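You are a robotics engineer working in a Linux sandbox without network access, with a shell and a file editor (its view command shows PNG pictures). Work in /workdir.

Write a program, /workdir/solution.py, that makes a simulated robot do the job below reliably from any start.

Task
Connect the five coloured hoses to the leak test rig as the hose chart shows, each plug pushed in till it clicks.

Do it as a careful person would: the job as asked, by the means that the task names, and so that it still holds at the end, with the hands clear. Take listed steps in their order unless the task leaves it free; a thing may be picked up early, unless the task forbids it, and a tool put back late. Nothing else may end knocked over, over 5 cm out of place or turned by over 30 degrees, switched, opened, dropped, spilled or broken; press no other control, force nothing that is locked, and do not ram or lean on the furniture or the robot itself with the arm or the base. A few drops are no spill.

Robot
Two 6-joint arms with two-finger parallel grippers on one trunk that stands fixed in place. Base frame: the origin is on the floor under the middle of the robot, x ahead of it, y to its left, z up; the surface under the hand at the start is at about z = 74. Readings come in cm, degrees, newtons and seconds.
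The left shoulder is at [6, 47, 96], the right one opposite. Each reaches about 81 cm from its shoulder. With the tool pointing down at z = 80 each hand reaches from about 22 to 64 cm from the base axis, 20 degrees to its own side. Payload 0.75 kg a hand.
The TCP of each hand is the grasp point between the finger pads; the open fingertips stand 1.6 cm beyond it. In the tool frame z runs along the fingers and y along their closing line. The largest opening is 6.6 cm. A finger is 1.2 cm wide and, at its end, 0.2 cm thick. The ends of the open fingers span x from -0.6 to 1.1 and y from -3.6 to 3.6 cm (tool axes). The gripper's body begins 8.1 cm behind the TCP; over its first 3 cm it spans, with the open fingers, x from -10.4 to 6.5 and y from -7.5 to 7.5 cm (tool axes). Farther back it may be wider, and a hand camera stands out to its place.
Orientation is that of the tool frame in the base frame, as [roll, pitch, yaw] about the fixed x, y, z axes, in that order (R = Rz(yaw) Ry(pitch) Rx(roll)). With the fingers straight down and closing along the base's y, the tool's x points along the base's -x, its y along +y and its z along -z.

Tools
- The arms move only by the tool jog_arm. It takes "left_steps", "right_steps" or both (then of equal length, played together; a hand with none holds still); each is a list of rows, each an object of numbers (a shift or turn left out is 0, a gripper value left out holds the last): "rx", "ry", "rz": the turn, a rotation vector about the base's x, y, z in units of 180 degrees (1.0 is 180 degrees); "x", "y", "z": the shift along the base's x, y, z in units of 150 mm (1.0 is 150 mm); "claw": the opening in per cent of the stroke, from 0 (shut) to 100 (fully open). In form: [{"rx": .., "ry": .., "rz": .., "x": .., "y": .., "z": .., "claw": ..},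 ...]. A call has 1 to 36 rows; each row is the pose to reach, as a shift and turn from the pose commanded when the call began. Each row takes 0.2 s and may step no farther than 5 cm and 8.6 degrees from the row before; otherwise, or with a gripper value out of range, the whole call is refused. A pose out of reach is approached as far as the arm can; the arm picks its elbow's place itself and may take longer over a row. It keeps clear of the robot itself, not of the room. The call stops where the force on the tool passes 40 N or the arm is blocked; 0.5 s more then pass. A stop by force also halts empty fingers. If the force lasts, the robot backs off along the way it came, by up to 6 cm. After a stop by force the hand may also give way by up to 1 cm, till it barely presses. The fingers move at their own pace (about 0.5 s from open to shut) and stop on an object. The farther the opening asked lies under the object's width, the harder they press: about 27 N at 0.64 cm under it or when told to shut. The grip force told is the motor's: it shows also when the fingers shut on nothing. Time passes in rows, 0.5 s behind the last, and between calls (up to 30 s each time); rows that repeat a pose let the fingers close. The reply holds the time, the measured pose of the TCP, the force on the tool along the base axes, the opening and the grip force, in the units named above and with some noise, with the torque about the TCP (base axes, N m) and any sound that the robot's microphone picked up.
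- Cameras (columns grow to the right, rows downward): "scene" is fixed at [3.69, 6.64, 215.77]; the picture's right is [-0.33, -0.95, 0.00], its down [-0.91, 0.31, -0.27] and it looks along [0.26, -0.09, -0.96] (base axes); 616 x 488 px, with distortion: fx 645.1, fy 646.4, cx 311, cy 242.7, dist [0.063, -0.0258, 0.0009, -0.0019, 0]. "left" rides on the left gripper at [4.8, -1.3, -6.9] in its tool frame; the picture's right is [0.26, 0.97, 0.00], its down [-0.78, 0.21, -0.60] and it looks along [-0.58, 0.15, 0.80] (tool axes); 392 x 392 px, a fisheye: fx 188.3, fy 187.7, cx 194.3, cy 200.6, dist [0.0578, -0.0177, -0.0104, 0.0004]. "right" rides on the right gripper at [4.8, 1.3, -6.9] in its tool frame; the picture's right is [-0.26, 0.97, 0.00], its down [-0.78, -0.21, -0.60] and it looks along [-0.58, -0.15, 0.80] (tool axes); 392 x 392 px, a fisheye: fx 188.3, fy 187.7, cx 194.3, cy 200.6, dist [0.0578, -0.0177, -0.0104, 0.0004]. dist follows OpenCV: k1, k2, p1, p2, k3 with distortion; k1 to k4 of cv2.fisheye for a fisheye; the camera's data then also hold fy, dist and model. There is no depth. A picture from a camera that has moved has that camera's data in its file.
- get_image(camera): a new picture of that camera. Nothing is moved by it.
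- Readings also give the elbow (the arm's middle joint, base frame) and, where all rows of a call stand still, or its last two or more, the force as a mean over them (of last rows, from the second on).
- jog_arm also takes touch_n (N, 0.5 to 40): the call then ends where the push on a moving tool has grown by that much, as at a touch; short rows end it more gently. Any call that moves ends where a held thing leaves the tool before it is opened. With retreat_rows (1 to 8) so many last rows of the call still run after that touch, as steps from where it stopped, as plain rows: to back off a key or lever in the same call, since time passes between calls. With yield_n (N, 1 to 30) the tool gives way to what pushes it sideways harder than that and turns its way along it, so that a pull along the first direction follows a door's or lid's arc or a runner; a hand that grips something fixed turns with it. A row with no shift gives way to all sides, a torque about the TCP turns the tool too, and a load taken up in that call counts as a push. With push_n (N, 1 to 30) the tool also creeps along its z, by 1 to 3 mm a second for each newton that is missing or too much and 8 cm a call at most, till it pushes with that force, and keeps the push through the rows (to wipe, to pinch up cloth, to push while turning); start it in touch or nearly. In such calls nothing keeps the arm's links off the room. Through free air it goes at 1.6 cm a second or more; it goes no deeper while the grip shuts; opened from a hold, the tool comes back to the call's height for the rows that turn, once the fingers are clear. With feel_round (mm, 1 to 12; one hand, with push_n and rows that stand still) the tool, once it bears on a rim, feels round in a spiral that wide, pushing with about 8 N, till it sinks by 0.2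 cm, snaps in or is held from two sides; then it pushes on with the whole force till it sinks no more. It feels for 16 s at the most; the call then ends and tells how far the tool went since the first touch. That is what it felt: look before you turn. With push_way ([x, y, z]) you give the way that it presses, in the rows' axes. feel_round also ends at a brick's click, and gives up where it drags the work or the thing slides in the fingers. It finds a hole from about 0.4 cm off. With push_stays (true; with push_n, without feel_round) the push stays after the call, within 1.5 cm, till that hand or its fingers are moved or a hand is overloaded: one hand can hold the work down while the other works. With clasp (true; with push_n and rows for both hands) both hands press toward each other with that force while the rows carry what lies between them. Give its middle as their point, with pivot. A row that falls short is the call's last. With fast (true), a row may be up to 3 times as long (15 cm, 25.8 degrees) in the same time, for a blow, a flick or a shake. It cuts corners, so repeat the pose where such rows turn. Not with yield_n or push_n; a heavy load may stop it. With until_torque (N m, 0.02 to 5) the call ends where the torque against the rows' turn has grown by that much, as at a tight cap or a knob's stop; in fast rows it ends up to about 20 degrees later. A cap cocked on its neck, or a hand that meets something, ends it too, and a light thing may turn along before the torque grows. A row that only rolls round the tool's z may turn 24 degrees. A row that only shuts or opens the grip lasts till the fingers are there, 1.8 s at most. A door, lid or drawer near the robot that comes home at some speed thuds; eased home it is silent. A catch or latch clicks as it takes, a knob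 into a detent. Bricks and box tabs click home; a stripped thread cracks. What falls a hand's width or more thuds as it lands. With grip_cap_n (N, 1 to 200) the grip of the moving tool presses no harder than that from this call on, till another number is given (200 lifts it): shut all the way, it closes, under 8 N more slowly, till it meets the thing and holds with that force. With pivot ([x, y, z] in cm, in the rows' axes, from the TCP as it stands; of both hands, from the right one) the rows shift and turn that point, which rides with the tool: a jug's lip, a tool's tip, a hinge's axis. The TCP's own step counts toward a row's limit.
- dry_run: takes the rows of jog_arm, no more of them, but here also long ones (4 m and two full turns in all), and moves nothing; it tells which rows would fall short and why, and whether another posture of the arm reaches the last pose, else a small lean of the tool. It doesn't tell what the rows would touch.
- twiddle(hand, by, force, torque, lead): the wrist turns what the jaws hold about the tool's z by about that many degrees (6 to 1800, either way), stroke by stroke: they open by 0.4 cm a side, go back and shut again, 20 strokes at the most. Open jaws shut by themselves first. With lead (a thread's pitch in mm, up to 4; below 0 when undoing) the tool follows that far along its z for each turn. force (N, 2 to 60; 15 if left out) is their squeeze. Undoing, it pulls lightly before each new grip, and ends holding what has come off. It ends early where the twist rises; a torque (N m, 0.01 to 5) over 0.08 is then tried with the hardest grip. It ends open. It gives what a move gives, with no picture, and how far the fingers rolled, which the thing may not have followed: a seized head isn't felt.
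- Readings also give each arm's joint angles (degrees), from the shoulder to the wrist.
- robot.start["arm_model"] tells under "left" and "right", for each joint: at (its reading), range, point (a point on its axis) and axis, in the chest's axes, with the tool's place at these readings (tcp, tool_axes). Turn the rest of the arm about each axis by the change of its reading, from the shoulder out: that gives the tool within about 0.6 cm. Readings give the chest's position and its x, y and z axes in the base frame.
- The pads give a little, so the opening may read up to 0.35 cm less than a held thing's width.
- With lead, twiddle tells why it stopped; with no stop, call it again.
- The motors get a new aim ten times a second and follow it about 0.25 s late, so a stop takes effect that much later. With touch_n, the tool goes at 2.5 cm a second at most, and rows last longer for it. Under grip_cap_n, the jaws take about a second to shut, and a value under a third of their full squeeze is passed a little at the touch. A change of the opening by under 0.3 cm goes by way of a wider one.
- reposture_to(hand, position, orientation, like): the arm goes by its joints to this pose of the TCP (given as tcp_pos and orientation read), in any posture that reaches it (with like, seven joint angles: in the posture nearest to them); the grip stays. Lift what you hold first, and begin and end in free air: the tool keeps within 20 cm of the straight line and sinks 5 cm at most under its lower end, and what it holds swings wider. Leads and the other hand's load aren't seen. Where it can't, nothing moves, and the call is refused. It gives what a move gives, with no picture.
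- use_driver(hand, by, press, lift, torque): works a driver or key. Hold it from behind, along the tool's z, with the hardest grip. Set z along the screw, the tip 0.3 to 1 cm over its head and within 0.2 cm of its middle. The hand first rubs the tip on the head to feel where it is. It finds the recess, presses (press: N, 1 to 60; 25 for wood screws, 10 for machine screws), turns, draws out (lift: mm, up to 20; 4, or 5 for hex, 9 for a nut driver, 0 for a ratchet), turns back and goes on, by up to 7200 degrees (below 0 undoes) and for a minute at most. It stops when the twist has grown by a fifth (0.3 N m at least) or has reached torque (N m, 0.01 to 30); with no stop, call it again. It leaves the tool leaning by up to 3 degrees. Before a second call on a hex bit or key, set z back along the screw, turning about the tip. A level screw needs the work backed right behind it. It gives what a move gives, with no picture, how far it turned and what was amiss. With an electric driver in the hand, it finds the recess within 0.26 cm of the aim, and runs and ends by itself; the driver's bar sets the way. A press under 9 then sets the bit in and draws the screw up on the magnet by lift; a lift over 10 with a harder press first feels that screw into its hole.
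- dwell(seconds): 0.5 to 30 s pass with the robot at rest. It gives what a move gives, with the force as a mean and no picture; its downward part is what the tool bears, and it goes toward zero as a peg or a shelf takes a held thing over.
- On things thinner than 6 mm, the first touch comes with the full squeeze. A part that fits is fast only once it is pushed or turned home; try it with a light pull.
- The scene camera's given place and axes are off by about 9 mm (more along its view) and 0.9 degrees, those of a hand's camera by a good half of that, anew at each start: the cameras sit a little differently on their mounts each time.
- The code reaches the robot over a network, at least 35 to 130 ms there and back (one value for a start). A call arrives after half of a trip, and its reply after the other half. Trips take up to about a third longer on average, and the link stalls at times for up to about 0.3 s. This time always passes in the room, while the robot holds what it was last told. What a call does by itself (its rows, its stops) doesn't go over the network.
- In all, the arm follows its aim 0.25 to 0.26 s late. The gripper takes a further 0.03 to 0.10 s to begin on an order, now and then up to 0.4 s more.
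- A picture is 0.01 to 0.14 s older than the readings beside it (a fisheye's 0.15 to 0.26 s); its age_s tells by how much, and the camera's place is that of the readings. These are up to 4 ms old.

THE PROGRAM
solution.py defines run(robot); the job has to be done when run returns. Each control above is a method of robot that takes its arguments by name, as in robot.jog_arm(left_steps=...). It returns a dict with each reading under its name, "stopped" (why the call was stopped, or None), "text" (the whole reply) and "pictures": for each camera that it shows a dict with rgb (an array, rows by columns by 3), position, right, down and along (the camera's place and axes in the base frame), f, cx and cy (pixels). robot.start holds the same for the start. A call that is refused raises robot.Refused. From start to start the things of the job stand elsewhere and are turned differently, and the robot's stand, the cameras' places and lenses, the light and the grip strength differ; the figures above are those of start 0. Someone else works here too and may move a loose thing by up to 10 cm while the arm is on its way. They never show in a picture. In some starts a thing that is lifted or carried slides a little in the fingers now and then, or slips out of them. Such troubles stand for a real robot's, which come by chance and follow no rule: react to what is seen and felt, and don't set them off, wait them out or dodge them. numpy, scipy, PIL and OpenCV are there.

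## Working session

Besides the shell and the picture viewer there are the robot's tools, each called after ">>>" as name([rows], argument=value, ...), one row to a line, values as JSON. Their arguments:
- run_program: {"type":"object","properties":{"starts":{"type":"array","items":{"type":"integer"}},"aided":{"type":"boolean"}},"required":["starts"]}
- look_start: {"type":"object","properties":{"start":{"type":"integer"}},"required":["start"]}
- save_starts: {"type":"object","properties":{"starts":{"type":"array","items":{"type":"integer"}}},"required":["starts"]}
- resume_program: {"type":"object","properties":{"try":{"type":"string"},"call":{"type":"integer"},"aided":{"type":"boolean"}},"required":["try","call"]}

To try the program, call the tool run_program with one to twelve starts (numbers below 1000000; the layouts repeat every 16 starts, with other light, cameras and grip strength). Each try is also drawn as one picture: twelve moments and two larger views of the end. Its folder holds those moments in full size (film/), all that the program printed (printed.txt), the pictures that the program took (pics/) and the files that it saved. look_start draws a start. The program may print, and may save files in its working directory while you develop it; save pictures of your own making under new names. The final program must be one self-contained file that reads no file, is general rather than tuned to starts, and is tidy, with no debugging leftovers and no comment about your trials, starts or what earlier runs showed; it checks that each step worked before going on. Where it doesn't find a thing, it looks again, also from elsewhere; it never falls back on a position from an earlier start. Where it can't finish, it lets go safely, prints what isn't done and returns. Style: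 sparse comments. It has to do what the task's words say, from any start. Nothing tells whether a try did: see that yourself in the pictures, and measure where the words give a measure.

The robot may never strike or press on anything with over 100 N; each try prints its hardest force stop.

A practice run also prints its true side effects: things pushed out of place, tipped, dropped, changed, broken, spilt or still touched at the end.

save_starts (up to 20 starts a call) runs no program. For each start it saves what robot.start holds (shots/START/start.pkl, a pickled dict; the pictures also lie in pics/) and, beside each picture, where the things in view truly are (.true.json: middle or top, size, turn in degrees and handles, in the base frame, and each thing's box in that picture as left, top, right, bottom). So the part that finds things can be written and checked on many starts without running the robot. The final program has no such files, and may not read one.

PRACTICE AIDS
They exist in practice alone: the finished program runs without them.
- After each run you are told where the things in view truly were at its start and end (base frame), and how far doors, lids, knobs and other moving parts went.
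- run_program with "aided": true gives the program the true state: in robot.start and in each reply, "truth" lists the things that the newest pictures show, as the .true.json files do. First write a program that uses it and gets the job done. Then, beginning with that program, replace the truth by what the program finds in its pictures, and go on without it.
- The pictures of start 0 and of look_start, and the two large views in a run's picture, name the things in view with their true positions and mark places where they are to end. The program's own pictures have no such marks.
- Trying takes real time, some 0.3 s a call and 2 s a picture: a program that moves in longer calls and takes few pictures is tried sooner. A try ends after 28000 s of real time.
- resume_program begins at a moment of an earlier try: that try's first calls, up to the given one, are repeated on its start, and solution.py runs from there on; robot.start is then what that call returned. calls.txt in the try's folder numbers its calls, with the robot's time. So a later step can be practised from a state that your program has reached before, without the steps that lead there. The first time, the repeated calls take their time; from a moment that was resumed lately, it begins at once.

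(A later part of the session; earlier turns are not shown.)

```bash
cd /workdir && sed -n 1001,1385p solution.py
```

```text
        def grasp(k):
            return Grasp((p[k], R[k]), litter, opening[k], tilt[k], along[k], reverse[k], lift[k])

        def ways(k):
            way = grasp(k)
            onward = [] if port is None else self.way_to_port(way.held, port)
            return self.way_effort(self.station(-17, 20, 21, 8), *way.way_in, way.pose, *way.way_out, *onward) / 2

        total, best = cheapest(cost, ways)
        return total, None if best is None else grasp(best)


# ---------------------------------------------------------------- job

PUSHES = ((0.4, 0), (0.8, 5), (1, 10), (1.1, 14), (1.2, 18), (1.3, 22), (1.4, 26))
PROBES = ((0.04, 0), (0.12, 0.08), (0.05, 0.03), (0.2, 0.18), (0.2, 0), (-0.12, 0.05), (0, -0.15))
TABLE = lattice(np.arange(-30, -1, 0.25), np.arange(-46, 46, 0.25))
PLAY, TUG_COST, MOST_ROUNDS = 0.125, 13, 48


class Job:
    def __init__(self, robot):
        self.robot, self.chart, self.views = robot, None, []
        self.filled, self.checked = set(), set()
        self.latched, self.pops = {}, 0  # ports that have clicked since a latch last popped, with the gap that each may show
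        self.hands = [Hand(robot, side, self.filled) for side in ("left", "right")]
        self.setbacks, self.fumbles, self.tugs = (dict.fromkeys(COLOURS, 0) for _ in range(3))
        self.colour, self.sighted, self.phantoms = None, {}, []

    def open_ports(self, colour):
        return [port for port, name in enumerate(self.chart) if name == colour and port not in self.filled]

    def litter(self, view, colours, cells=TABLE, skip=False):
        return hose_points(view, view.free & ~np.array(skip), cells, {name: 2 - len(self.open_ports(name)) for name in colours})

    def all_litter(self, colours):
        sides = np.argmin([norm(TABLE - view.eye[:2]) for view in self.views], 0)
        return np.concatenate([self.litter(view, colours, TABLE[sides == k]) for k, view in enumerate(self.views)])

    def find_rig(self):
        views = []
        for hand in self.hands:
            shots = [(self.robot.start["pictures"][hand.side]["rgb"], hand.arm.opening)]
            for x, y, z, tilt in ((32, 20, 104, 55), (30, 16, 110, 45), (38, 24, 100, 55)):
                hand.arm.reposture([x, hand.sign * y, z], tool_axes(tilt))
                shots.append((hand.snap(), hand.arm.opening))
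                hand.camera.calibrate(shots)
                view = hand.locate(shots[-1][0])
                if view:
                    views.append(view)
                    break
            else:
                raise Failed("the rig was not found")
        read, seen = np.array([hand.arm.p for hand in self.hands]), np.array([view.p for view in views])
        yaw = np.arcsin(np.cross(unit(seen[0] - seen[1]), unit(read[0] - read[1]))[2])
        facing = turn(yaw * Z * (abs(yaw) > 3 * DEG))
        for hand, view in zip(self.hands, views):
            hand.origin, hand.facing = np.r_[(read - seen @ facing.T).mean(0)[:2], BENCH[2]], facing
            p, R = hand.pose()
            hand.error = hand.usual = np.r_[view.p - p, angle(view.R @ R.T)]

    def read_chart(self):
        for place, hand in itertools.product(((-8, 14, 30, 65), (-5, 10, 27, 75), (-12, 18, 34, 60)), self.hands):
            self.engage(hand, hand.station(*place)[0])
            hand.move(hand.station(*place))
            self.chart = chart_colours(hand.look())
            if self.chart:
                return
        raise Failed("the chart could not be read")

    def engage(self, hand, *points):
        """Takes the other hand out of the way of work at these points."""
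        other = self.hands[hand is self.hands[0]]
        reach = max(other.sign * (point[1] - other.station(0, 0, 0, 0)[0][1]) for point in points)
        other.park(20 if reach < -6 else 38)

    def nearest_hand(self, point):
        hand = max(self.hands, key=lambda hand: hand.reserve(point))
        self.engage(hand, point)
        return hand

    def overview(self):
        for hand in sorted(self.hands, key=lambda hand: hand.pose()[0][2]):
            hand.park()
        self.views = [hand.look() for hand in self.hands]
        found = [(plug.quality - norm((plug.p - view.eye)[:2]) / 80, plug)
                 for view in self.views for plug in find_plugs(view)]
        return distinct(plug for _, plug in sorted(found, key=lambda entry: -entry[0]))

    def credible(self, plugs, colour):
        """The likeliest loose plugs of this colour."""
        def credit(plug):
            return plug.quality - 0.15 * sum(old.colour == colour and norm(old.p - plug.p) < 1.5 for old in self.phantoms)

        own = sorted((plug for plug in plugs if plug.colour == colour and credit(plug) > 0.3), key=credit, reverse=True)
        return distinct(own)[:len(self.open_ports(colour))]

    def choose(self):
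        """The hose to work on: one that is begun, else the first in the order that least covers and drags the others."""
        def harm(early, late):
            sockets = SOCKETS[self.open_ports(early), 1]
            own, other = (self.sighted.get(colour, SOCKETS[self.open_ports(colour), 1]) for colour in (early, late))
            cover = 2 * np.clip((np.ptp(sockets) / 2 + 5 - abs(other - sockets.mean())) / 5, 0, 1).mean()
            drag = ((sockets.mean() - own.mean()) / 15) ** 2 * np.exp(-((own.mean() - other.mean()) / 28) ** 4)
            return cover * (1.5 if early == "black" else 1) + drag

        def rank(colour):
            return self.setbacks[colour] // 4, len(self.open_ports(colour)), colour != self.colour

        order = min(itertools.permutations(filter(self.open_ports, COLOURS)),
                    key=lambda order: sum(harm(*two) for two in itertools.combinations(order, 2)))
        return min(order, key=rank)

    def pair(self, own, ports):
        """Which plug goes next and where: so that the hose is not twisted and the plug moves away from its mate."""
        if len(own) == 1:
            hose = self.all_litter([own[0].colour])[:, 1]
            return own[0], ports[0] if np.sign(own[0].p[1] - hose).sum() > 0 else ports[-1]
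        leftward = about(Z, np.mean([plug.heading for plug in own]))[:, 1]
        left, right = sorted(own, key=lambda plug: -plug.p @ leftward)
        return (left, ports[0]) if SOCKETS[ports, 1].sum() > left.p[1] + right.p[1] else (right, ports[1])

    def search(self, colour, own):
        """Looks closely for plugs that the overview did not show well: by a mate, in their sockets, all over the table."""
        ports = self.open_ports(colour)
        if own:
            view = self.nearest_hand(own[0].p).peer(own[0].p - 4 * X)
            return self.credible(own + find_plugs(view, [colour]), colour)
        for port in ports:
            view = self.check(port)
            own = self.credible(find_plugs(view, [colour]), colour)
            if own or port in self.filled:
                return own
        for x, y in sorted(lattice((-9, -24), spread(36, 12)), key=lambda at: abs(at[1] - SOCKETS[ports, 1].mean())):
            point = np.array([x, y + 4 * (self.setbacks[colour] % 3 - 1), 0])
            view = self.nearest_hand(point).peer(point)
            own = self.credible(find_plugs(view, [colour]), colour)
            if own:
                return own
        self.phantoms.clear()
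        raise Failed(f"a {colour} plug was not found")

    def examine(self, hand, plug):
        """The plug as seen from above, and that view; its quality is 0 if something hides it."""
        view = hand.peer(plug.p)
        seen = find_again(view, plug)
        if seen:
            return seen, view
        self.phantoms.append(plug)
        if vacant(view, plug):
            raise Failed(f"the {plug.colour} plug is not where it seemed to be")
        return Plug(plug.colour, plug.pose, 0), view

    def pick(self, hand, plug, above, grasp):
        colour = plug.colour
        hand.move(*grasp.way_in)
        view = hand.look()
        facing_rig = view.placed and view.R[0, 0] < 0.15
        views, seen = ((above, view), plug) if facing_rig else ([view], find_again(view, plug) or plug)
        shots = [(shot, paint_image(shot, balanced(shot), shot.usable, colour, seen.p)) for shot in views]
        both = fit_plug(shots, colour, seen.pose, [1, 1, 0.6, 15, 8, 10])
        close = fit_plug(shots[-1:], colour, both.pose, [0.4, 0.4, 0.05, 15, 1, 2])
        if close.quality < 0.25:
            if vacant(view, plug):
                self.phantoms.append(plug)
                raise Failed(f"the {colour} plug is no longer there")
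            close = plug
        lower = 0.4 * (close.p[2] - LYING) * facing_rig + 0.2 * (self.fumbles[colour] > 1)
        p, R = hand.take(grasp, close.p - plug.p + lower * (close.p - view.eye) / (view.eye - close.p)[2])
        if not 1.3 < hand.arm.opening < 1.95:
            raise Failed(f"the {colour} plug was not gripped well")
        hand.held = grasp.held
        hand.move((p, R), *grasp.way_out, pace=2)

    def plan_tug(self, hand, plug, view, whim):
        """The cheapest (cost, grasp, length to the plug) on the hose behind the plug."""
        image = paint_image(view, balanced(view), view.usable, plug.colour, plug.p)
        path, _ = follow_hose(view, image, plug, 24)
        pixels = view.pixels(path[:, :3])
        own = cv2.polylines(np.zeros(image.shape, np.uint8), [pixels.astype(np.int32)], False, 1, 13) > 0
        litter = np.r_[self.litter(view, [plug.colour], skip=own), self.litter(view, others(plug.colour))]
        plans, shown = [(np.inf, None, 0)], sample(image, pixels)
        for k in range(2, 22, 3):
            if shown[k] > 0.3 and (shown[:k] < 0.2).sum() < 3:
                site = Plug(plug.colour, np.r_[path[k, :2], 0.3, 0, 0, path[k, 3]], 0)
                cost, grasp = hand.plan_grasp(site, None, litter[norm((litter - site.p)[:, :2]) < 5], whim)
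                plans.append((cost + k / 6 + beyond(site.p[0], -4) ** 2, grasp, NOSE + 0.6 * k))
        return min(plans, key=lambda plan: plan[0])

    def tug(self, hand, plug, view, grasp, length):
        """Drags the plug by its hose to where it lies more freely."""
        radius, bearing = lattice((4, 6, 8), np.arange(0, 360, 15)).T
        pulls = radius[:, None] * about(Z, bearing)[..., 0]
        ends = grasp.pose[0] + grasp.pose[1] @ HOLD + pulls
        spots = plug.p + unit(ends - plug.p) * beyond(norm(ends - plug.p), length)[:, None]
        room = KDTree(np.r_[self.litter(view, others(plug.colour)), SOCKETS][:, :2]).query(spots[:, :2])[0]
        cost = (beyond(2.5, room) ** 2 + beyond(abs(spots[:, 0] + 16), 7) + 2 * beyond(4, norm(spots - plug.p)) + radius / 4
                + 3 * beyond(abs(ends[:, 0] + 15), 11) + hand.effort(grasp.pose[0] + pulls, grasp.pose[1], 1) / 2)
        hand.move(*grasp.way_in)
        hand.look()
        p, R = hand.take(grasp, -0.15 * Z)
        if not 0.15 < hand.arm.opening < 1.1:
            raise Failed(f"the {plug.colour} hose was not gripped well")
        hand.move((p, R), (p + pulls[cost.argmin()] + 0.4 * Z, R), pace=1.5)
        self.fumbles[plug.colour] //= 2
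        hand.let_go()

    def burdened(self, hand, colours):
        """Whether a hose of these colours stays between the fingers while the hand moves."""
        caught, (p, R) = True, hand.pose()
        for step in (0 * Z, 2 * (Z - X + hand.sign * Y), 2 * (2 * Z - X - hand.sign * Y)):
            if step.any():
                hand.move((p + step, R))
            caught = caught & grow(between_fingers(hand.look(), hand.held, colours), 1)
            if caught.sum() < 30:
                return False
        return True

    def draw_out(self, hand, port, mate):
        """Carries the held plug on past its port, so that its distant mate comes free of the hoses it lies in."""
        way = np.sign(SOCKETS[port, 1] - mate.p[1])
        for extra in (12, 8, 4):
            pose = carrying(hand.held, np.array([-16, SOCKETS[port, 1] + way * extra, TRAVEL - 1]), way * 55)
            if hand.way_effort(hand.pose(), pose) + hand.effort(*pose) < 8:
                return hand.move(pose, pace=2)

    def put_down(self, hand, colour, port, mates, away=0):
        """Lays the held plug on a clear spot from which it is easy to take to its port."""
        here = hand.pose()
        mates = [(mate.p, mate.R) for mate in mates] + [(SEATED[k], np.eye(3)) for k in self.filled if self.chart[k] == colour]
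        place, pointing = here[0] + here[1] @ hand.held[0], here[1] @ hand.held[1][:, 0]
        litter = [self.all_litter(others(colour)), SOCKETS]
        litter += [np.linspace(p + NOSE * R[:, 0], p - 10 * R[:, 0], 15) for p, R in mates]
        x, y, heading = lattice(np.arange(-23, -8), np.round(place[1]) + spread(24, 1), spread(100, 20)).T
        spots, axes = np.c_[x, y, 0 * x + LYING], about(Z, heading)[..., 0]
        room = KDTree(np.concatenate(litter)[:, :2]).query([(spots + k * axes)[:, :2] for k in (-1.5, 0, 1.2)])[0].min(0)
        moved = norm((spots - place)[:, :2])
        cost = (beyond(3.2, room) ** 2 + moved / 6 + 2 * beyond(away, moved) + abs(heading) / 40 + norm(axes - pointing)
                + beyond(abs(y), 36) + beyond(x, -12) / 2 + hand.effort(*carrying(hand.held, spots, heading)) / 2)
        for p, _ in mates:
            cost += beyond(norm(spots - p), 22)
        onward = []
        for taker, tilt in itertools.product(self.hands, (20, 30, 38)):
            held = nominal_hold(tilt)
            pose = taker.reading(*carrying(held, spots, heading))
            short = 15 + 3 * beyond(1, taker.arm.reserve(*pose)) + abs(heading) / 10
            onward.append(taker.plan_insertion(held, port)[0] + abs(tilt - 30) / 5 + np.minimum(taker.arm.effort(*pose), short))

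        def way(k):
            return [(here[0] + beyond(TRAVEL, place[2]) * Z - beyond(place[0], -7) * X, here[1])] + [
                carrying(hand.held, np.r_[spots[k, :2], z], heading[k]) for z in (TRAVEL, 2, LYING + 0.2)]

        _, best = cheapest(cost + np.min(onward, 0), lambda k: hand.way_effort(*way(k)) / 2)
        if best is None:
            raise Failed(f"there is no place to lay the {colour} plug down")
        *over, down = way(best)
        self.engage(hand, place, spots[best])
        hand.move(*over, pace=2.5)
        hand.move(down, wrench=np.zeros(6))
        hand.let_go()

    def insert(self, hand, colour, port):
        """Takes the held plug to the port and pushes it in; False if it is still in the hand, clear of the socket."""
        hand.move(*hand.way_to_port(hand.held, port), pace=2.5)
        roll, jams = None, 0
        for aside, up in PROBES:
            for gap in (1.1, 0.35):
                view = hand.look()
                if hand.arm.opening < 1.25:
                    raise Failed(f"the {colour} plug slipped out")
                held, quality = fit_held(view, colour, hand.held, hand.arm.opening)
                effort, best_roll = hand.plan_insertion(held, port)
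                if quality < 1.6 or effort == np.inf or (HOLD - held[0]) @ held[1][:, 0] > 0.6:
                    return False
                hand.held, roll = held, best_roll if roll is None or abs(roll - best_roll) > 5 else roll
                contact, R = carrying(held, SOCKETS[port] + [-NOSE, hand.sign * aside, up], 0, roll)
                hand.move((contact + (0.08 * Z - gap * X if view.placed else 2 * Z - 4 * X), R), pace=1.5)
            miss = norm((hand.pose()[0] - contact)[1:])
            if miss < 0.3 and self.push(hand, contact, R):
                self.filled.add(port)
                self.latched[port] = PLAY
                hand.let_go()
                return True
            jams += miss > 0.7 or (hand.pose()[0] - contact)[0] > 0.6
            hand.move((contact - 1.9 * X, R), pace=1)
            if jams > 1:
                break
        return False

    def push(self, hand, contact, R, pushes=PUSHES):
        """Pushes ever harder from near the pose at which the nose meets the socket; True at the click."""
        arm, clicks = hand.arm, hand.arm.clicks
        way = hand.facing @ X
        wrench = np.r_[way, np.cross(arm.R @ hand.held[0], way)]
        for depth, force in pushes:
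            gone = hand.pose()[0] - contact
            if arm.clicks > clicks or (force > 5 and gone[0] < (0.25 if force < 12 else 0.5)):
                break
            aim = np.r_[np.clip(depth, gone[0], max(gone[0], 0) + 0.5), -np.clip(gone[1:], -0.3, 0.3) * (gone[0] < 0.25)]
            try:
                hand.move((contact + aim, R), wrench=force * wrench)
            except Failed:
                break
        arm.relax()
        return arm.clicks > clicks

    def seat_gap(self, view, port):
        """How far the plug in this port stands out from home; infinite if none shows."""
        colour, start = self.chart[port], np.r_[SEATED[port] - 0.3 * X, 15, 0, 0]
        image = paint_image(view, balanced(view), view.free, colour, start[:3] + 2 * MIDDLE)
        image[view.free] = np.nan_to_num(image[view.free])
        plug = fit_plug([(view, image)], colour, start, [1.5, 0.3, 0.05, 30, 2, 3])
        return SEATED[port, 0] + 0.09 - plug.p[0] if plug.quality > 0.35 and abs(plug.p[1] - start[1]) < 0.5 else np.inf

    def check(self, port):
        """Looks at the port and presses home a plug that has not clicked or stands out; returns the view."""
        hand = self.nearest_hand(SEATED[port])
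        for offset in (0, 3 * (hand.sign * Y - 4 * X))[:1 + (port in self.filled)]:
            view = hand.peer(SEATED[port] + offset)
            gap = self.seat_gap(view, port)
            if port in self.filled and gap <= self.latched.get(port, PLAY):
                self.checked.add(port)
                return view
        self.filled.discard(port)
        if gap < np.inf or port in self.latched:
            self.press_home(hand, port, gap)
        return view

    def press_home(self, hand, port, gap):
        held = min((nominal_hold(tilt) for tilt in (30, 35, 25, 20)), key=lambda held: hand.plan_insertion(held, port)[0])
        contact, R = carrying(held, SOCKETS[port] - NOSE * X, 0, hand.plan_insertion(held, port)[1])
        pose = contact + (1.4 - np.nan_to_num(max(gap, 0), posinf=0)) * X, R
        self.checked.clear()
        hand.move(backed(pose, 8), backed(pose, 3), opening=3)
        hand.look()
        hand.settle(pose, 0.2)
        hand.arm.grip(0)
        hand.held, fast = held, self.latched.pop(port, 0) or gap < PLAY
        if not 1.25 < hand.arm.opening < (2.7 if fast else 2):
            hand.let_go()
        elif self.push(hand, contact, R, PUSHES[:5 if fast else None]) or fast:
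            self.filled.add(port)
            self.latched[port] = PLAY + (max(gap, 0) if fast else 0)
            hand.let_go()
        else:
            hand.move((contact - 3 * X, R), pace=1)
            self.put_down(hand, self.chart[port], port, [])

    def connect(self, own):
        """Takes one of these plugs of a hose to its port or, if that cannot be done from where it lies, to a better place."""
        colour, whim = own[0].colour, self.setbacks[own[0].colour]
        plug, port = self.pair(own, self.open_ports(colour))
        mates = [mate for mate in own if mate is not plug]

        def plan(hand, litter=np.zeros((0, 3))):
            plans = [(*hand.plan_grasp(plug, goal, litter, whim), goal) for goal in (port, None)]
            return min(((cost + 12 * (goal is None), grasp, goal) for cost, grasp, goal in plans), key=lambda plan: plan[0])

        hand = min(self.hands, key=lambda hand: (min(plan(hand)[0], 25), -hand.reserve(plug.p)))
        self.engage(hand, plug.p, SOCKETS[port])
        plug, view = self.examine(hand, plug)
        cells = TABLE[norm(TABLE - (plug.p - plug.R[:, 0])[:2]) < 4.5]
        shadow = plug_shadow(view, [(plug.p, plug.R)])
        near = {name: self.litter(view, [name], cells, shadow & (name in (colour, "black"))) for name in COLOURS}
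        near[colour] = near[colour][abs((near[colour] - plug.p) @ plug.R[:, 1]) > 0.8]
        cost, grasp, goal = plan(hand, np.concatenate(list(near.values())))
        cost += 6 * beyond(plug.p[0], -4) + 5 * self.fumbles[colour] + 30 * (plug.quality == 0)
        self.checked.clear()
        tug_cost, *tug = self.plan_tug(hand, plug, view, whim) if cost > TUG_COST else [np.inf]
        if tug_cost + TUG_COST + 3 * self.tugs[colour] < cost:
            self.tugs[colour] += 1
            return self.tug(hand, plug, view, *tug)
        if grasp is None:
            raise Failed(f"no hand can take the {colour} plug where it lies")
        self.fumbles[colour] += 1
        self.pick(hand, plug, view, grasp)
        suspects = [name for name in others(colour) if len(near[name]) > 10]
        if suspects and self.burdened(hand, suspects):
            return self.put_down(hand, colour, port, mates, 4)
        self.fumbles[colour] = self.tugs[colour] = 0
        if goal is not None and mates and abs(SOCKETS[port, 1] - mates[0].p[1]) > 26:
            self.draw_out(hand, port, mates[0])
        if goal is None or not self.insert(hand, colour, port):
            self.put_down(hand, colour, port, mates)
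```

>>> run_program(starts=[300,301,302,303,304,305,306,307,308,309,310,311])

```text
start 300: the program ran to its end; ended at 620 s after 469 calls; force stops 1, the hardest at 40 N; side effects: none; picture: runs/022_start300/film.png
truly, at the start (base frame, cm): black hose middle [32.7, 3.8, 74.4]; black hose plug middle [40.6, 14.1, 74.8], turned -51.0 degrees; black hose plug middle [43.8, 9.8, 74.8], turned -50.0 degrees; blue hose middle [38.9, 23.8, 74.3]; blue hose plug middle [50.7, 28.7, 74.8], turned -80.0 degrees; blue hose plug middle [51.7, 23.4, 74.8], turned -80.0 degrees; yellow hose middle [33.9, -8.8, 74.3]; yellow hose plug middle [46.7, -7.6, 74.8], turned -97.0 degrees; yellow hose plug middle [46.0, -13.0, 74.8], turned -97.0 degrees; red hose middle [35.7, -29.5, 74.3]; red hose plug middle [46.6, -22.9, 74.8], turned -71.0 degrees; red hose plug middle [48.4, -28.0, 74.8], turned -71.0 degrees; green hose middle [38.7, 8.9, 74.3]; green hose plug middle [51.0, 12.5, 74.8], turned -86.0 degrees; green hose plug middle [51.4, 7.1, 74.8], turned -86.0 degrees
truly, at the end (base frame, cm): black hose middle [43.4, 23.0, 76.7]; black hose plug middle [54.7, 33.5, 79.0], turned -89.0 degrees; black hose plug middle [54.7, 14.5, 79.0], turned -91.0 degrees; blue hose middle [43.7, 19.6, 76.5]; blue hose plug middle [54.7, 24.0, 79.0], turned -90.0 degrees; blue hose plug middle [54.7, 9.0, 79.0], turned -91.0 degrees; yellow hose middle [42.8, -1.1, 75.9]; yellow hose plug middle [54.6, 3.4, 79.0], turned -88.0 degrees; yellow hose plug middle [54.6, -4.5, 79.0], turned -89.0 degrees; red hose middle [42.8, -17.3, 76.5]; red hose plug middle [54.6, -10.0, 79.0], turned -89.0 degrees; red hose plug middle [54.7, -24.5, 79.0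], turned -90.0 degrees; green hose middle [43.1, -24.9, 76.6]; green hose plug middle [54.7, -15.5, 79.0], turned -90.0 degrees; green hose plug middle [54.7, -33.7, 78.9], turned -91.0 degrees; hose chart middle [79.1, 6.3, 87.5], turned -86.0 degrees
All five hoses are connected.

start 301: the program ran to its end; ended at 660 s after 497 calls; force stops 1, the hardest at 40 N; side effects: none; picture: runs/022_start301/film.png
truly, at the start (base frame, cm): black hose middle [37.4, 17.0, 74.4]; black hose plug middle [49.0, 11.5, 74.8], turned -127.0 degrees; black hose plug middle [45.6, 7.2, 74.8], turned -129.0 degrees; blue hose middle [39.4, 23.6, 74.4]; blue hose plug middle [52.3, 25.5, 74.8], turned -94.0 degrees; blue hose plug middle [51.5, 20.1, 74.8], turned -94.0 degrees; yellow hose middle [26.9, -18.2, 74.5]; yellow hose plug middle [38.6, -13.6, 74.8], turned -85.0 degrees; yellow hose plug middle [39.8, -19.0, 74.9], turned -85.0 degrees; red hose middle [36.2, -24.7, 74.4]; red hose plug middle [48.5, -28.4, 74.8], turned -122.0 degrees; red hose plug middle [45.8, -33.1, 74.8], turned -118.0 degrees; green hose middle [33.5, -16.8, 74.4]; green hose plug middle [42.4, -7.6, 74.8], turned -56.0 degrees; green hose plug middle [45.3, -12.1, 74.8], turned -57.0 degrees
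truly, at the end (base frame, cm): black hose middle [43.3, 19.2, 76.5]; black hose plug middle [54.6, 28.5, 79.0], turned -90.0 degrees; black hose plug middle [54.7, 9.5, 79.0], turned -90.0 degrees; blue hose middle [42.8, 11.3, 76.6]; blue hose plug middle [54.7, 19.0, 79.0], turned -90.0 degrees; blue hose plug middle [54.6, 4.0, 79.0], turned -90.0 degrees; yellow hose middle [42.5, -5.3, 76.6]; yellow hose plug middle [54.7, -1.5, 79.0], turned -90.0 degrees; yellow hose plug middle [54.7, -9.5, 79.0], turned -89.0 degrees; red hose middle [43.4, -24.4, 76.6]; red hose plug middle [54.7, -15.0, 79.0], turned -90.0 degrees; red hose plug middle [54.6, -29.5, 79.0], turned -90.0 degrees; green hose middle [43.3, -28.4, 76.5]; green hose plug middle [54.7, -20.5, 79.0], turned -90.0 degrees; green hose plug middle [54.7, -38.7, 79.0], turned -90.0 degrees; hose chart middle [80.6, -8.0, 87.5], turned -90.0 degrees
All five hoses are connected.

start 302: the program ran to its end; ended at 645 s after 478 calls; force stops 0; side effects: none; picture: runs/022_start302/film.png
truly, at the start (base frame, cm): black hose middle [28.1, 5.3, 74.4]; black hose plug middle [40.7, 6.3, 74.8], turned -98.0 degrees; black hose plug middle [40.2, 0.9, 74.8], turned -97.0 degrees; blue hose middle [32.3, 29.3, 74.3]; blue hose plug middle [44.7, 32.6, 74.8], turned -87.0 degrees; blue hose plug middle [44.9, 27.2, 74.8], turned -87.0 degrees; yellow hose middle [30.7, -7.0, 74.3]; yellow hose plug middle [43.5, -6.5, 74.8], turned -100.0 degrees; yellow hose plug middle [42.6, -11.8, 74.8], turned -100.0 degrees; red hose middle [31.7, -35.6, 74.3]; red hose plug middle [42.8, -29.3, 74.8], turned -72.0 degrees; red hose plug middle [44.4, -34.4, 74.8], turned -72.0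 degrees; green hose middle [39.7, 1.6, 74.3]; green hose plug middle [52.2, 4.1, 74.8], turned -91.0 degrees; green hose plug middle [52.1, -1.3, 74.8], turned -91.0 degrees
truly, at the end (base frame, cm): black hose middle [43.1, 24.1, 76.6]; black hose plug middle [54.6, 33.5, 79.0], turned -90.0 degrees; black hose plug middle [54.6, 14.5, 79.0], turned -90.0 degrees; blue hose middle [42.9, 16.6, 76.5]; blue hose plug middle [54.7, 24.0, 79.0], turned -90.0 degrees; blue hose plug middle [54.7, 9.0, 79.0], turned -90.0 degrees; yellow hose middle [42.5, -0.4, 76.4]; yellow hose plug middle [54.7, 3.5, 79.0], turned -90.0 degrees; yellow hose plug middle [54.7, -4.5, 79.0], turned -90.0 degrees; red hose middle [42.8, -17.3, 76.6]; red hose plug middle [54.7, -10.0, 79.0], turned -90.0 degrees; red hose plug middle [54.6, -24.5, 79.0], turned -89.0 degrees; green hose middle [43.3, -24.3, 76.3]; green hose plug middle [54.7, -15.5, 79.0], turned -89.0 degrees; green hose plug middle [54.7, -33.7, 79.0], turned -90.0 degrees; hose chart middle [78.5, 5.3, 87.5], turned -90.0 degrees
the left arm stopped: stopped in row 1 (left hand): the held thing left the tool; the commanded pose is now the measured one
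All five hoses are connected.

start 303: the program ran to its end; ended at 546 s after 418 calls; force stops 0; side effects: none; picture: runs/022_start303/film.png
truly, at the start (base frame, cm): black hose middle [34.2, 15.1, 74.3]; black hose plug middle [47.0, 16.2, 74.8], turned -97.0 degrees; black hose plug middle [46.3, 10.8, 74.8], turned -97.0 degrees; blue hose middle [36.0, 28.9, 74.3]; blue hose plug middle [48.7, 27.2, 74.8], turned -110.0 degrees; blue hose plug middle [46.9, 22.1, 74.8], turned -110.0 degrees; yellow hose middle [32.6, -16.0, 74.3]; yellow hose plug middle [44.7, -20.0, 74.8], turned -121.0 degrees; yellow hose plug middle [42.0, -24.6, 74.8], turned -121.0 degrees; red hose middle [38.8, -32.4, 74.3]; red hose plug middle [50.7, -27.7, 74.8], turned -80.0 degrees; red hose plug middle [51.6, -33.0, 74.8], turned -80.0 degrees; green hose middle [38.4, -0.4, 74.3]; green hose plug middle [50.6, 3.4, 74.8], turned -85.0 degrees; green hose plug middle [51.1, -2.0, 74.8], turned -85.0 degrees
truly, at the end (base frame, cm): black hose middle [43.3, 18.2, 76.5]; black hose plug middle [54.6, 28.5, 79.0], turned -90.0 degrees; black hose plug middle [54.7, 9.5, 79.0], turned -90.0 degrees; blue hose middle [43.8, 14.9, 76.9]; blue hose plug middle [54.7, 19.0, 79.0], turned -90.0 degrees; blue hose plug middle [54.6, 4.0, 79.0], turned -91.0 degrees; yellow hose middle [42.8, -4.3, 76.1]; yellow hose plug middle [54.7, -1.5, 79.0], turned -90.0 degrees; yellow hose plug middle [54.6, -9.5, 79.0], turned -90.0 degrees; red hose middle [42.8, -22.3, 76.5]; red hose plug middle [54.7, -15.0, 79.0], turned -90.0 degrees; red hose plug middle [54.7, -29.5, 79.0], turned -90.0 degrees; green hose middle [43.1, -29.8, 76.7]; green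 hose plug middle [54.7, -20.5, 79.0], turned -88.0 degrees; green hose plug middle [54.7, -38.7, 79.0], turned -90.0 degrees
All five hoses are connected.

start 304: the program ran to its end; ended at 757 s after 542 calls; force stops 1, the hardest at 40 N; side effects: none; picture: runs/022_start304/film.png
truly, at the start (base frame, cm): black hose middle [28.4, 10.9, 74.4]; black hose plug middle [40.6, 7.2, 74.8], turned -120.0 degrees; black hose plug middle [37.8, 2.0, 74.8], turned -122.0 degrees; blue hose middle [34.2, 23.3, 74.3]; blue hose plug middle [44.6, 30.7, 74.8], turned -67.0 degrees; blue hose plug middle [46.8, 25.8, 74.8], turned -67.0 degrees; yellow hose middle [35.9, -15.9, 74.3]; yellow hose plug middle [48.7, -15.8, 74.8], turned -102.0 degrees; yellow hose plug middle [47.5, -21.1, 74.8], turned -102.0 degrees; red hose middle [38.3, -37.7, 74.3]; red hose plug middle [50.7, -34.5, 74.8], turned -88.0 degrees; red hose plug middle [50.9, -39.9, 74.8], turned -88.0 degrees; green hose middle [35.1, 3.6, 74.3]; green hose plug middle [47.9, 3.6, 74.8], turned -103.0 degrees; green hose plug middle [46.7, -1.6, 74.8], turned -104.0 degrees
truly, at the end (base frame, cm): black hose middle [43.3, 18.2, 77.2]; black hose plug middle [54.7, 28.5, 79.0], turned -89.0 degrees; black hose plug middle [54.7, 9.5, 79.0], turned -92.0 degrees; blue hose middle [43.5, 14.4, 76.6]; blue hose plug middle [54.7, 19.0, 79.0], turned -91.0 degrees; blue hose plug middle [54.5, 4.0, 79.0], turned -91.0 degrees; yellow hose middle [45.4, -10.9, 77.6]; yellow hose plug middle [54.7, -1.5, 79.0], turned -89.0 degrees; yellow hose plug middle [54.7, -9.5, 79.0], turned -89.0 degrees; red hose middle [42.9, -22.6, 76.3]; red hose plug middle [54.6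, -15.0, 79.0], turned -89.0 degrees; red hose plug middle [54.7, -29.5, 79.0], turned -90.0 degrees; green hose middle [43.6, -27.1, 77.0]; green hose plug middle [54.7, -20.4, 79.0], turned -92.0 degrees; green hose plug middle [54.6, -38.7, 79.0], turned -90.0 degrees; hose chart middle [79.1, -0.4, 87.5], turned -88.0 degrees
All five hoses are connected.

start 305: the program ran to its end; ended at 690 s after 489 calls; force stops 0; side effects: none; picture: runs/022_start305/film.png
truly, at the start (base frame, cm): black hose middle [34.4, -0.3, 74.4]; black hose plug middle [44.2, 8.1, 74.8], turned -60.0 degrees; black hose plug middle [46.6, 3.4, 74.8], turned -65.0 degrees; blue hose middle [35.4, 26.6, 74.3]; blue hose plug middle [47.7, 22.8, 74.8], turned -119.0 degrees; blue hose plug middle [45.0, 18.1, 74.8], turned -119.0 degrees; yellow hose middle [33.5, -24.7, 74.3]; yellow hose plug middle [45.8, -21.1, 74.8], turned -86.0 degrees; yellow hose plug middle [46.2, -26.5, 74.8], turned -86.0 degrees; red hose middle [29.8, -37.8, 74.3]; red hose plug middle [42.6, -38.2, 74.8], turned -104.0 degrees; red hose plug middle [41.3, -43.4, 74.8], turned -104.0 degrees; green hose middle [39.4, 0.8, 74.4]; green hose plug middle [51.5, -3.5, 74.8], turned -122.0 degrees; green hose plug middle [48.6, -8.1, 74.8], turned -119.0 degrees
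truly, at the end (base frame, cm): black hose middle [43.9, 11.2, 76.5]; black hose plug middle [54.6, 23.4, 79.0], turned -88.0 degrees; black hose plug middle [54.7, 4.5, 79.0], turned -89.0 degrees; blue hose middle [43.3, 7.9, 76.2]; blue hose plug middle [54.7, 14.0, 79.0], turned -90.0 degrees; blue hose plug middle [54.7, -1.0, 79.0], turned -90.0 degrees; yellow hose middle [42.6, -11.3, 76.4]; yellow hose plug middle [54.7, -6.5, 79.0], turned -90.0 degrees; yellow hose plug middle [54.7, -14.5, 79.0], turned -89.0 degrees; red hose middle [42.9, -27.2, 76.4]; red hose plug middle [54.7, -20.0, 79.0], turned -90.0 degrees; red hose plug middle [54.7, -34.5, 79.0], turned -90.0 degrees; green hose middle [43.6, -35.8, 76.5]; green hose plug middle [54.7, -25.5, 78.9], turned -91.0 degrees; green hose plug middle [54.7, -43.7, 79.0], turned -90.0 degrees; hose chart middle [79.3, -7.1, 87.5], turned -93.0 degrees
the right arm stopped: stopped in row 1 (right hand): the held thing left the tool; the commanded pose is now the measured one
All five hoses are connected.

start 306: the program ran to its end; ended at 628 s after 486 calls; force stops 0; side effects: none; picture: runs/022_start306/film.png
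truly, at the start (base frame, cm): black hose middle [37.4, 13.4, 74.5]; black hose plug middle [47.8, 19.1, 74.8], turned -83.0 degrees; black hose plug middle [51.3, 13.0, 74.8], turned -84.0 degrees; blue hose middle [28.0, 23.9, 74.3]; blue hose plug middle [37.4, 32.6, 74.8], turned -60.0 degrees; blue hose plug middle [40.1, 27.9, 74.8], turned -60.0 degrees; yellow hose middle [37.9, -14.6, 74.3]; yellow hose plug middle [48.5, -7.3, 74.8], turned -68.0 degrees; yellow hose plug middle [50.5, -12.3, 74.8], turned -68.0 degrees; red hose middle [31.5, -24.5, 74.3]; red hose plug middle [44.2, -22.5, 74.8], turned -93.0 degrees; red hose plug middle [43.8, -27.9, 74.8], turned -93.0 degrees; green hose middle [39.6, 9.7, 74.3]; green hose plug middle [50.9, 3.8, 74.8], turned -128.0 degrees; green hose plug middle [47.5, -0.5, 74.8], turned -130.0 degrees
truly, at the end (base frame, cm): black hose middle [43.2, 28.9, 76.5]; black hose plug middle [54.6, 38.5, 79.0], turned -89.0 degrees; black hose plug middle [54.7, 19.5, 79.0], turned -91.0 degrees; blue hose middle [43.2, 20.9, 76.1]; blue hose plug middle [54.7, 29.0, 79.0], turned -90.0 degrees; blue hose plug middle [54.7, 14.0, 79.0], turned -90.0 degrees; yellow hose middle [42.5, 4.6, 76.7]; yellow hose plug middle [54.7, 8.5, 78.9], turned -89.0 degrees; yellow hose plug middle [54.7, 0.5, 79.0], turned -90.0 degrees; red hose middle [42.8, -12.2, 76.7]; red hose plug middle [54.7, -5.0, 79.0], turned -90.0 degrees; red hose plug middle [54.7, -19.5, 79.0], turned -90.0 degrees; green hose middle [43.1, -19.7, 76.5]; green hose plug middle [54.6, -10.5, 79.0], turned -90.0 degrees; green hose plug middle [54.7, -28.7, 79.0], turned -90.0 degrees; hose chart middle [77.9, 6.4, 87.5], turned -91.0 degrees
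the yellow plug slipped out
All five hoses are connected.

start 307: the program ran to its end; ended at 560 s after 432 calls; force stops 0; side effects: none; picture: runs/022_start307/film.png
truly, at the start (base frame, cm): black hose middle [39.6, 8.4, 74.5]; black hose plug middle [49.8, 16.6, 74.8], turned -64.0 degrees; black hose plug middle [51.5, 11.6, 74.8], turned -66.0 degrees; blue hose middle [38.1, 22.9, 74.3]; blue hose plug middle [47.8, 31.2, 74.8], turned -62.0 degrees; blue hose plug middle [50.4, 26.4, 74.8], turned -62.0 degrees; yellow hose middle [36.4, -13.3, 74.3]; yellow hose plug middle [49.2, -13.5, 74.8], turned -103.0 degrees; yellow hose plug middle [47.9, -18.8, 74.8], turned -103.0 degrees; red hose middle [37.5, -33.1, 74.3]; red hose plug middle [49.6, -28.9, 74.8], turned -83.0 degrees; red hose plug middle [50.3, -34.2, 74.8], turned -83.0 degrees; green hose middle [36.6, -0.1, 74.4]; green hose plug middle [49.6, 1.5, 74.8], turned -90.0 degrees; green hose plug middle [48.4, -3.4, 74.8], turned -94.0 degrees
truly, at the end (base frame, cm): black hose middle [43.4, 23.2, 76.5]; black hose plug middle [54.7, 33.5, 79.0], turned -90.0 degrees; black hose plug middle [54.7, 14.5, 79.0], turned -89.0 degrees; blue hose middle [43.0, 16.3, 76.2]; blue hose plug middle [54.7, 24.0, 79.0], turned -90.0 degrees; blue hose plug middle [54.7, 9.0, 79.0], turned -90.0 degrees; yellow hose middle [42.5, -0.4, 76.6]; yellow hose plug middle [54.7, 3.5, 79.0], turned -89.0 degrees; yellow hose plug middle [54.7, -4.5, 79.0], turned -89.0 degrees; red hose middle [43.3, -19.3, 76.7]; red hose plug middle [54.7, -10.0, 79.0], turned -89.0 degrees; red hose plug middle [54.7, -24.5, 79.0], turned -90.0 degrees; green hose middle [43.2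, -23.5, 76.5]; green hose plug middle [54.7, -15.5, 79.0], turned -90.0 degrees; green hose plug middle [54.6, -33.7, 79.0], turned -91.0 degrees; hose chart middle [79.1, -2.3, 87.5], turned -94.0 degrees
All five hoses are connected.

start 308: the program ran to its end; ended at 656 s after 494 calls; force stops 1, the hardest at 40 N; side effects: none; picture: runs/022_start308/film.png
truly, at the start (base frame, cm): black hose middle [31.4, 20.4, 74.3]; black hose plug middle [43.3, 15.8, 74.8], turned -123.0 degrees; black hose plug middle [40.4, 11.3, 74.8], turned -123.0 degrees; blue hose middle [38.5, 37.2, 74.3]; blue hose plug middle [51.0, 40.0, 74.8], turned -90.0 degrees; blue hose plug middle [51.0, 34.6, 74.8], turned -90.0 degrees; yellow hose middle [39.2, -16.7, 74.3]; yellow hose plug middle [51.3, -12.5, 74.8], turned -83.0 degrees; yellow hose plug middle [52.0, -17.8, 74.8], turned -83.0 degrees; red hose middle [28.8, -29.8, 74.3]; red hose plug middle [38.6, -21.6, 74.8], turned -62.0 degrees; red hose plug middle [41.1, -26.4, 74.8], turned -62.0 degrees; green hose middle [35.0, 2.2, 74.3]; green hose plug middle [47.8, 3.1, 74.8], turned -98.0 degrees; green hose plug middle [47.0, -2.2, 74.8], turned -98.0 degrees
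truly, at the end (base frame, cm): black hose middle [45.0, 29.0, 76.9]; black hose plug middle [54.7, 19.5, 79.0], turned -90.0 degrees; black hose plug middle [54.6, 38.5, 79.0], turned -90.0 degrees; blue hose middle [42.8, 21.7, 76.5]; blue hose plug middle [54.7, 29.0, 79.0], turned -90.0 degrees; blue hose plug middle [54.6, 14.0, 79.0], turned -90.0 degrees; yellow hose middle [42.5, 4.4, 76.6]; yellow hose plug middle [54.7, 8.5, 79.0], turned -89.0 degrees; yellow hose plug middle [54.7, 0.5, 79.0], turned -91.0 degrees; red hose middle [43.3, -14.4, 76.7]; red hose plug middle [54.7, -5.0, 79.0], turned -89.0 degrees; red hose plug middle [54.7, -19.5, 79.0], turned -90.0 degrees; green hose middle [43.2, -18.5, 76.6]; green hose plug middle [54.6, -10.5, 79.0], turned -90.0 degrees; green hose plug middle [54.7, -28.7, 79.0], turned -90.0 degrees; hose chart middle [78.7, 4.7, 87.5], turned -92.0 degrees
the right arm stopped: stopped in row 4 (right hand): the force on the tool passed its limit at 40 N (the readings are from after the stop); the commanded pose is now the measured one
All five hoses are connected.

start 309: the program ran to its end; ended at 591 s after 453 calls; force stops 0; side effects: none; picture: runs/022_start309/film.png
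truly, at the start (base frame, cm): black hose middle [37.3, 22.6, 74.3]; black hose plug middle [49.8, 20.0, 74.8], turned -114.0 degrees; black hose plug middle [47.6, 15.1, 74.8], turned -114.0 degrees; blue hose middle [27.6, 25.7, 74.4]; blue hose plug middle [39.8, 28.8, 74.8], turned -91.0 degrees; blue hose plug middle [40.5, 22.9, 74.8], turned -88.0 degrees; yellow hose middle [28.4, -15.1, 74.3]; yellow hose plug middle [40.0, -9.8, 74.8], turned -78.0 degrees; yellow hose plug middle [41.2, -15.1, 74.8], turned -78.0 degrees; red hose middle [34.4, -30.7, 74.3]; red hose plug middle [46.6, -27.1, 74.8], turned -86.0 degrees; red hose plug middle [47.0, -32.5, 74.8], turned -86.0 degrees; green hose middle [34.6, 7.8, 74.3]; green hose plug middle [47.4, 8.2, 74.8], turned -100.0 degrees; green hose plug middle [46.4, 2.9, 74.8], turned -100.0 degrees
truly, at the end (base frame, cm): black hose middle [43.4, 23.0, 76.6]; black hose plug middle [54.7, 33.4, 79.0], turned -88.0 degrees; black hose plug middle [54.7, 14.5, 79.0], turned -90.0 degrees; blue hose middle [43.7, 19.7, 76.7]; blue hose plug middle [54.7, 24.0, 79.0], turned -90.0 degrees; blue hose plug middle [54.7, 9.0, 79.0], turned -90.0 degrees; yellow hose middle [42.4, -0.1, 76.6]; yellow hose plug middle [54.7, 3.5, 79.0], turned -90.0 degrees; yellow hose plug middle [54.6, -4.5, 79.0], turned -90.0 degrees; red hose middle [42.8, -17.4, 76.4]; red hose plug middle [54.7, -10.0, 79.0], turned -90.0 degrees; red hose plug middle [54.7, -24.5, 79.0], turned -90.0 degrees; green hose middle [43.2, -24.6, 76.6]; green hose plug middle [54.7, -15.5, 79.0], turned -90.0 degrees; green hose plug middle [54.7, -33.7, 79.0], turned -89.0 degrees; hose chart middle [78.7, -6.2, 87.5], turned -89.0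 degrees
All five hoses are connected.

start 310: the program ran to its end; ended at 616 s after 459 calls; force stops 1, the hardest at 40 N; side effects: none; picture: runs/022_start310/film.png
truly, at the start (base frame, cm): black hose middle [28.6, 2.1, 74.3]; black hose plug middle [37.9, 10.9, 74.8], turned -63.0 degrees; black hose plug middle [40.3, 6.7, 74.8], turned -57.0 degrees; blue hose middle [31.4, 22.5, 74.3]; blue hose plug middle [42.2, 29.5, 74.8], turned -69.0 degrees; blue hose plug middle [44.1, 24.5, 74.8], turned -69.0 degrees; yellow hose middle [33.3, -18.3, 74.4]; yellow hose plug middle [45.4, -14.4, 74.8], turned -91.0 degrees; yellow hose plug middle [46.1, -19.8, 74.8], turned -84.0 degrees; red hose middle [30.8, -21.2, 74.6]; red hose plug middle [42.7, -25.5, 74.8], turned -118.0 degrees; red hose plug middle [40.3, -29.9, 74.8], turned -121.0 degrees; green hose middle [37.5, 4.9, 74.4]; green hose plug middle [49.1, 10.2, 74.8], turned -77.0 degrees; green hose plug middle [50.2, 5.0, 74.8], turned -77.0 degrees
truly, at the end (base frame, cm): black hose middle [43.7, 21.7, 76.6]; black hose plug middle [54.6, 33.4, 79.0], turned -88.0 degrees; black hose plug middle [54.7, 14.5, 79.0], turned -89.0 degrees; blue hose middle [43.0, 17.7, 76.6]; blue hose plug middle [54.6, 24.0, 79.0], turned -90.0 degrees; blue hose plug middle [54.7, 9.0, 79.0], turned -90.0 degrees; yellow hose middle [44.4, -5.4, 76.4]; yellow hose plug middle [54.7, 3.5, 79.0], turned -89.0 degrees; yellow hose plug middle [54.7, -4.5, 79.0], turned -90.0 degrees; red hose middle [44.0, -13.4, 77.0]; red hose plug middle [54.7, -10.0, 79.0], turned -89.0 degrees; red hose plug middle [54.7, -24.5, 79.0], turned -90.0 degrees; green hose middle [43.1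, -24.5, 76.6]; green hose plug middle [54.6, -15.5, 79.0], turned -89.0 degrees; green hose plug middle [54.7, -33.7, 79.0], turned -90.0 degrees; hose chart middle [80.0, 5.4, 87.5], turned -89.0 degrees
the right arm stopped: stopped in row 4 (right hand): the force on the tool passed its limit at 40 N (the readings are from after the stop); the commanded pose is now the measured one
the right arm stopped: stopped in row 5 (right hand): the held thing left the tool; the commanded pose is now the measured one
the yellow plug is not where it seemed to be
the yellow plug is not where it seemed to be
All five hoses are connected.

start 311: the program ran to its end; ended at 547 s after 426 calls; force stops 0; side effects: none; picture: runs/022_start311/film.png
truly, at the start (base frame, cm): black hose middle [32.6, 9.3, 74.4]; black hose plug middle [45.1, 12.1, 74.8], turned -90.0 degrees; black hose plug middle [45.0, 6.6, 74.8], turned -90.0 degrees; blue hose middle [38.5, 14.6, 74.3]; blue hose plug middle [47.8, 23.3, 74.8], turned -59.0 degrees; blue hose plug middle [50.6, 18.7, 74.8], turned -59.0 degrees; yellow hose middle [30.1, -8.8, 74.4]; yellow hose plug middle [43.3, -9.8, 74.8], turned -100.0 degrees; yellow hose plug middle [41.3, -13.5, 74.8], turned -98.0 degrees; red hose middle [36.7, -29.7, 74.3]; red hose plug middle [48.7, -25.4, 74.8], turned -82.0 degrees; red hose plug middle [49.4, -30.8, 74.8], turned -82.0 degrees; green hose middle [38.6, -3.6, 74.3]; green hose plug middle [50.7, 0.8, 74.8], turned -82.0 degrees; green hose plug middle [51.2, -4.6, 74.8], turned -82.0 degrees
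truly, at the end (base frame, cm): black hose middle [43.3, 23.9, 76.7]; black hose plug middle [54.7, 33.5, 79.0], turned -90.0 degrees; black hose plug middle [54.7, 14.5, 79.0], turned -90.0 degrees; blue hose middle [42.9, 16.6, 76.4]; blue hose plug middle [54.7, 24.0, 79.0], turned -90.0 degrees; blue hose plug middle [54.7, 9.0, 79.0], turned -90.0 degrees; yellow hose middle [43.0, 0.2, 76.2]; yellow hose plug middle [54.7, 3.5, 79.0], turned -90.0 degrees; yellow hose plug middle [54.7, -4.5, 79.0], turned -90.0 degrees; red hose middle [43.3, -19.6, 76.7]; red hose plug middle [54.6, -10.0, 79.0], turned -90.0 degrees; red hose plug middle [54.6, -24.5, 79.0], turned -90.0 degrees; green hose middle [43.2, -23.6, 76.6]; green hose plug middle [54.7, -15.5, 79.0], turned -90.0 degrees; hose chart middle [80.0, 5.1, 87.5], turned -91.0 degrees
All five hoses are connected.
```

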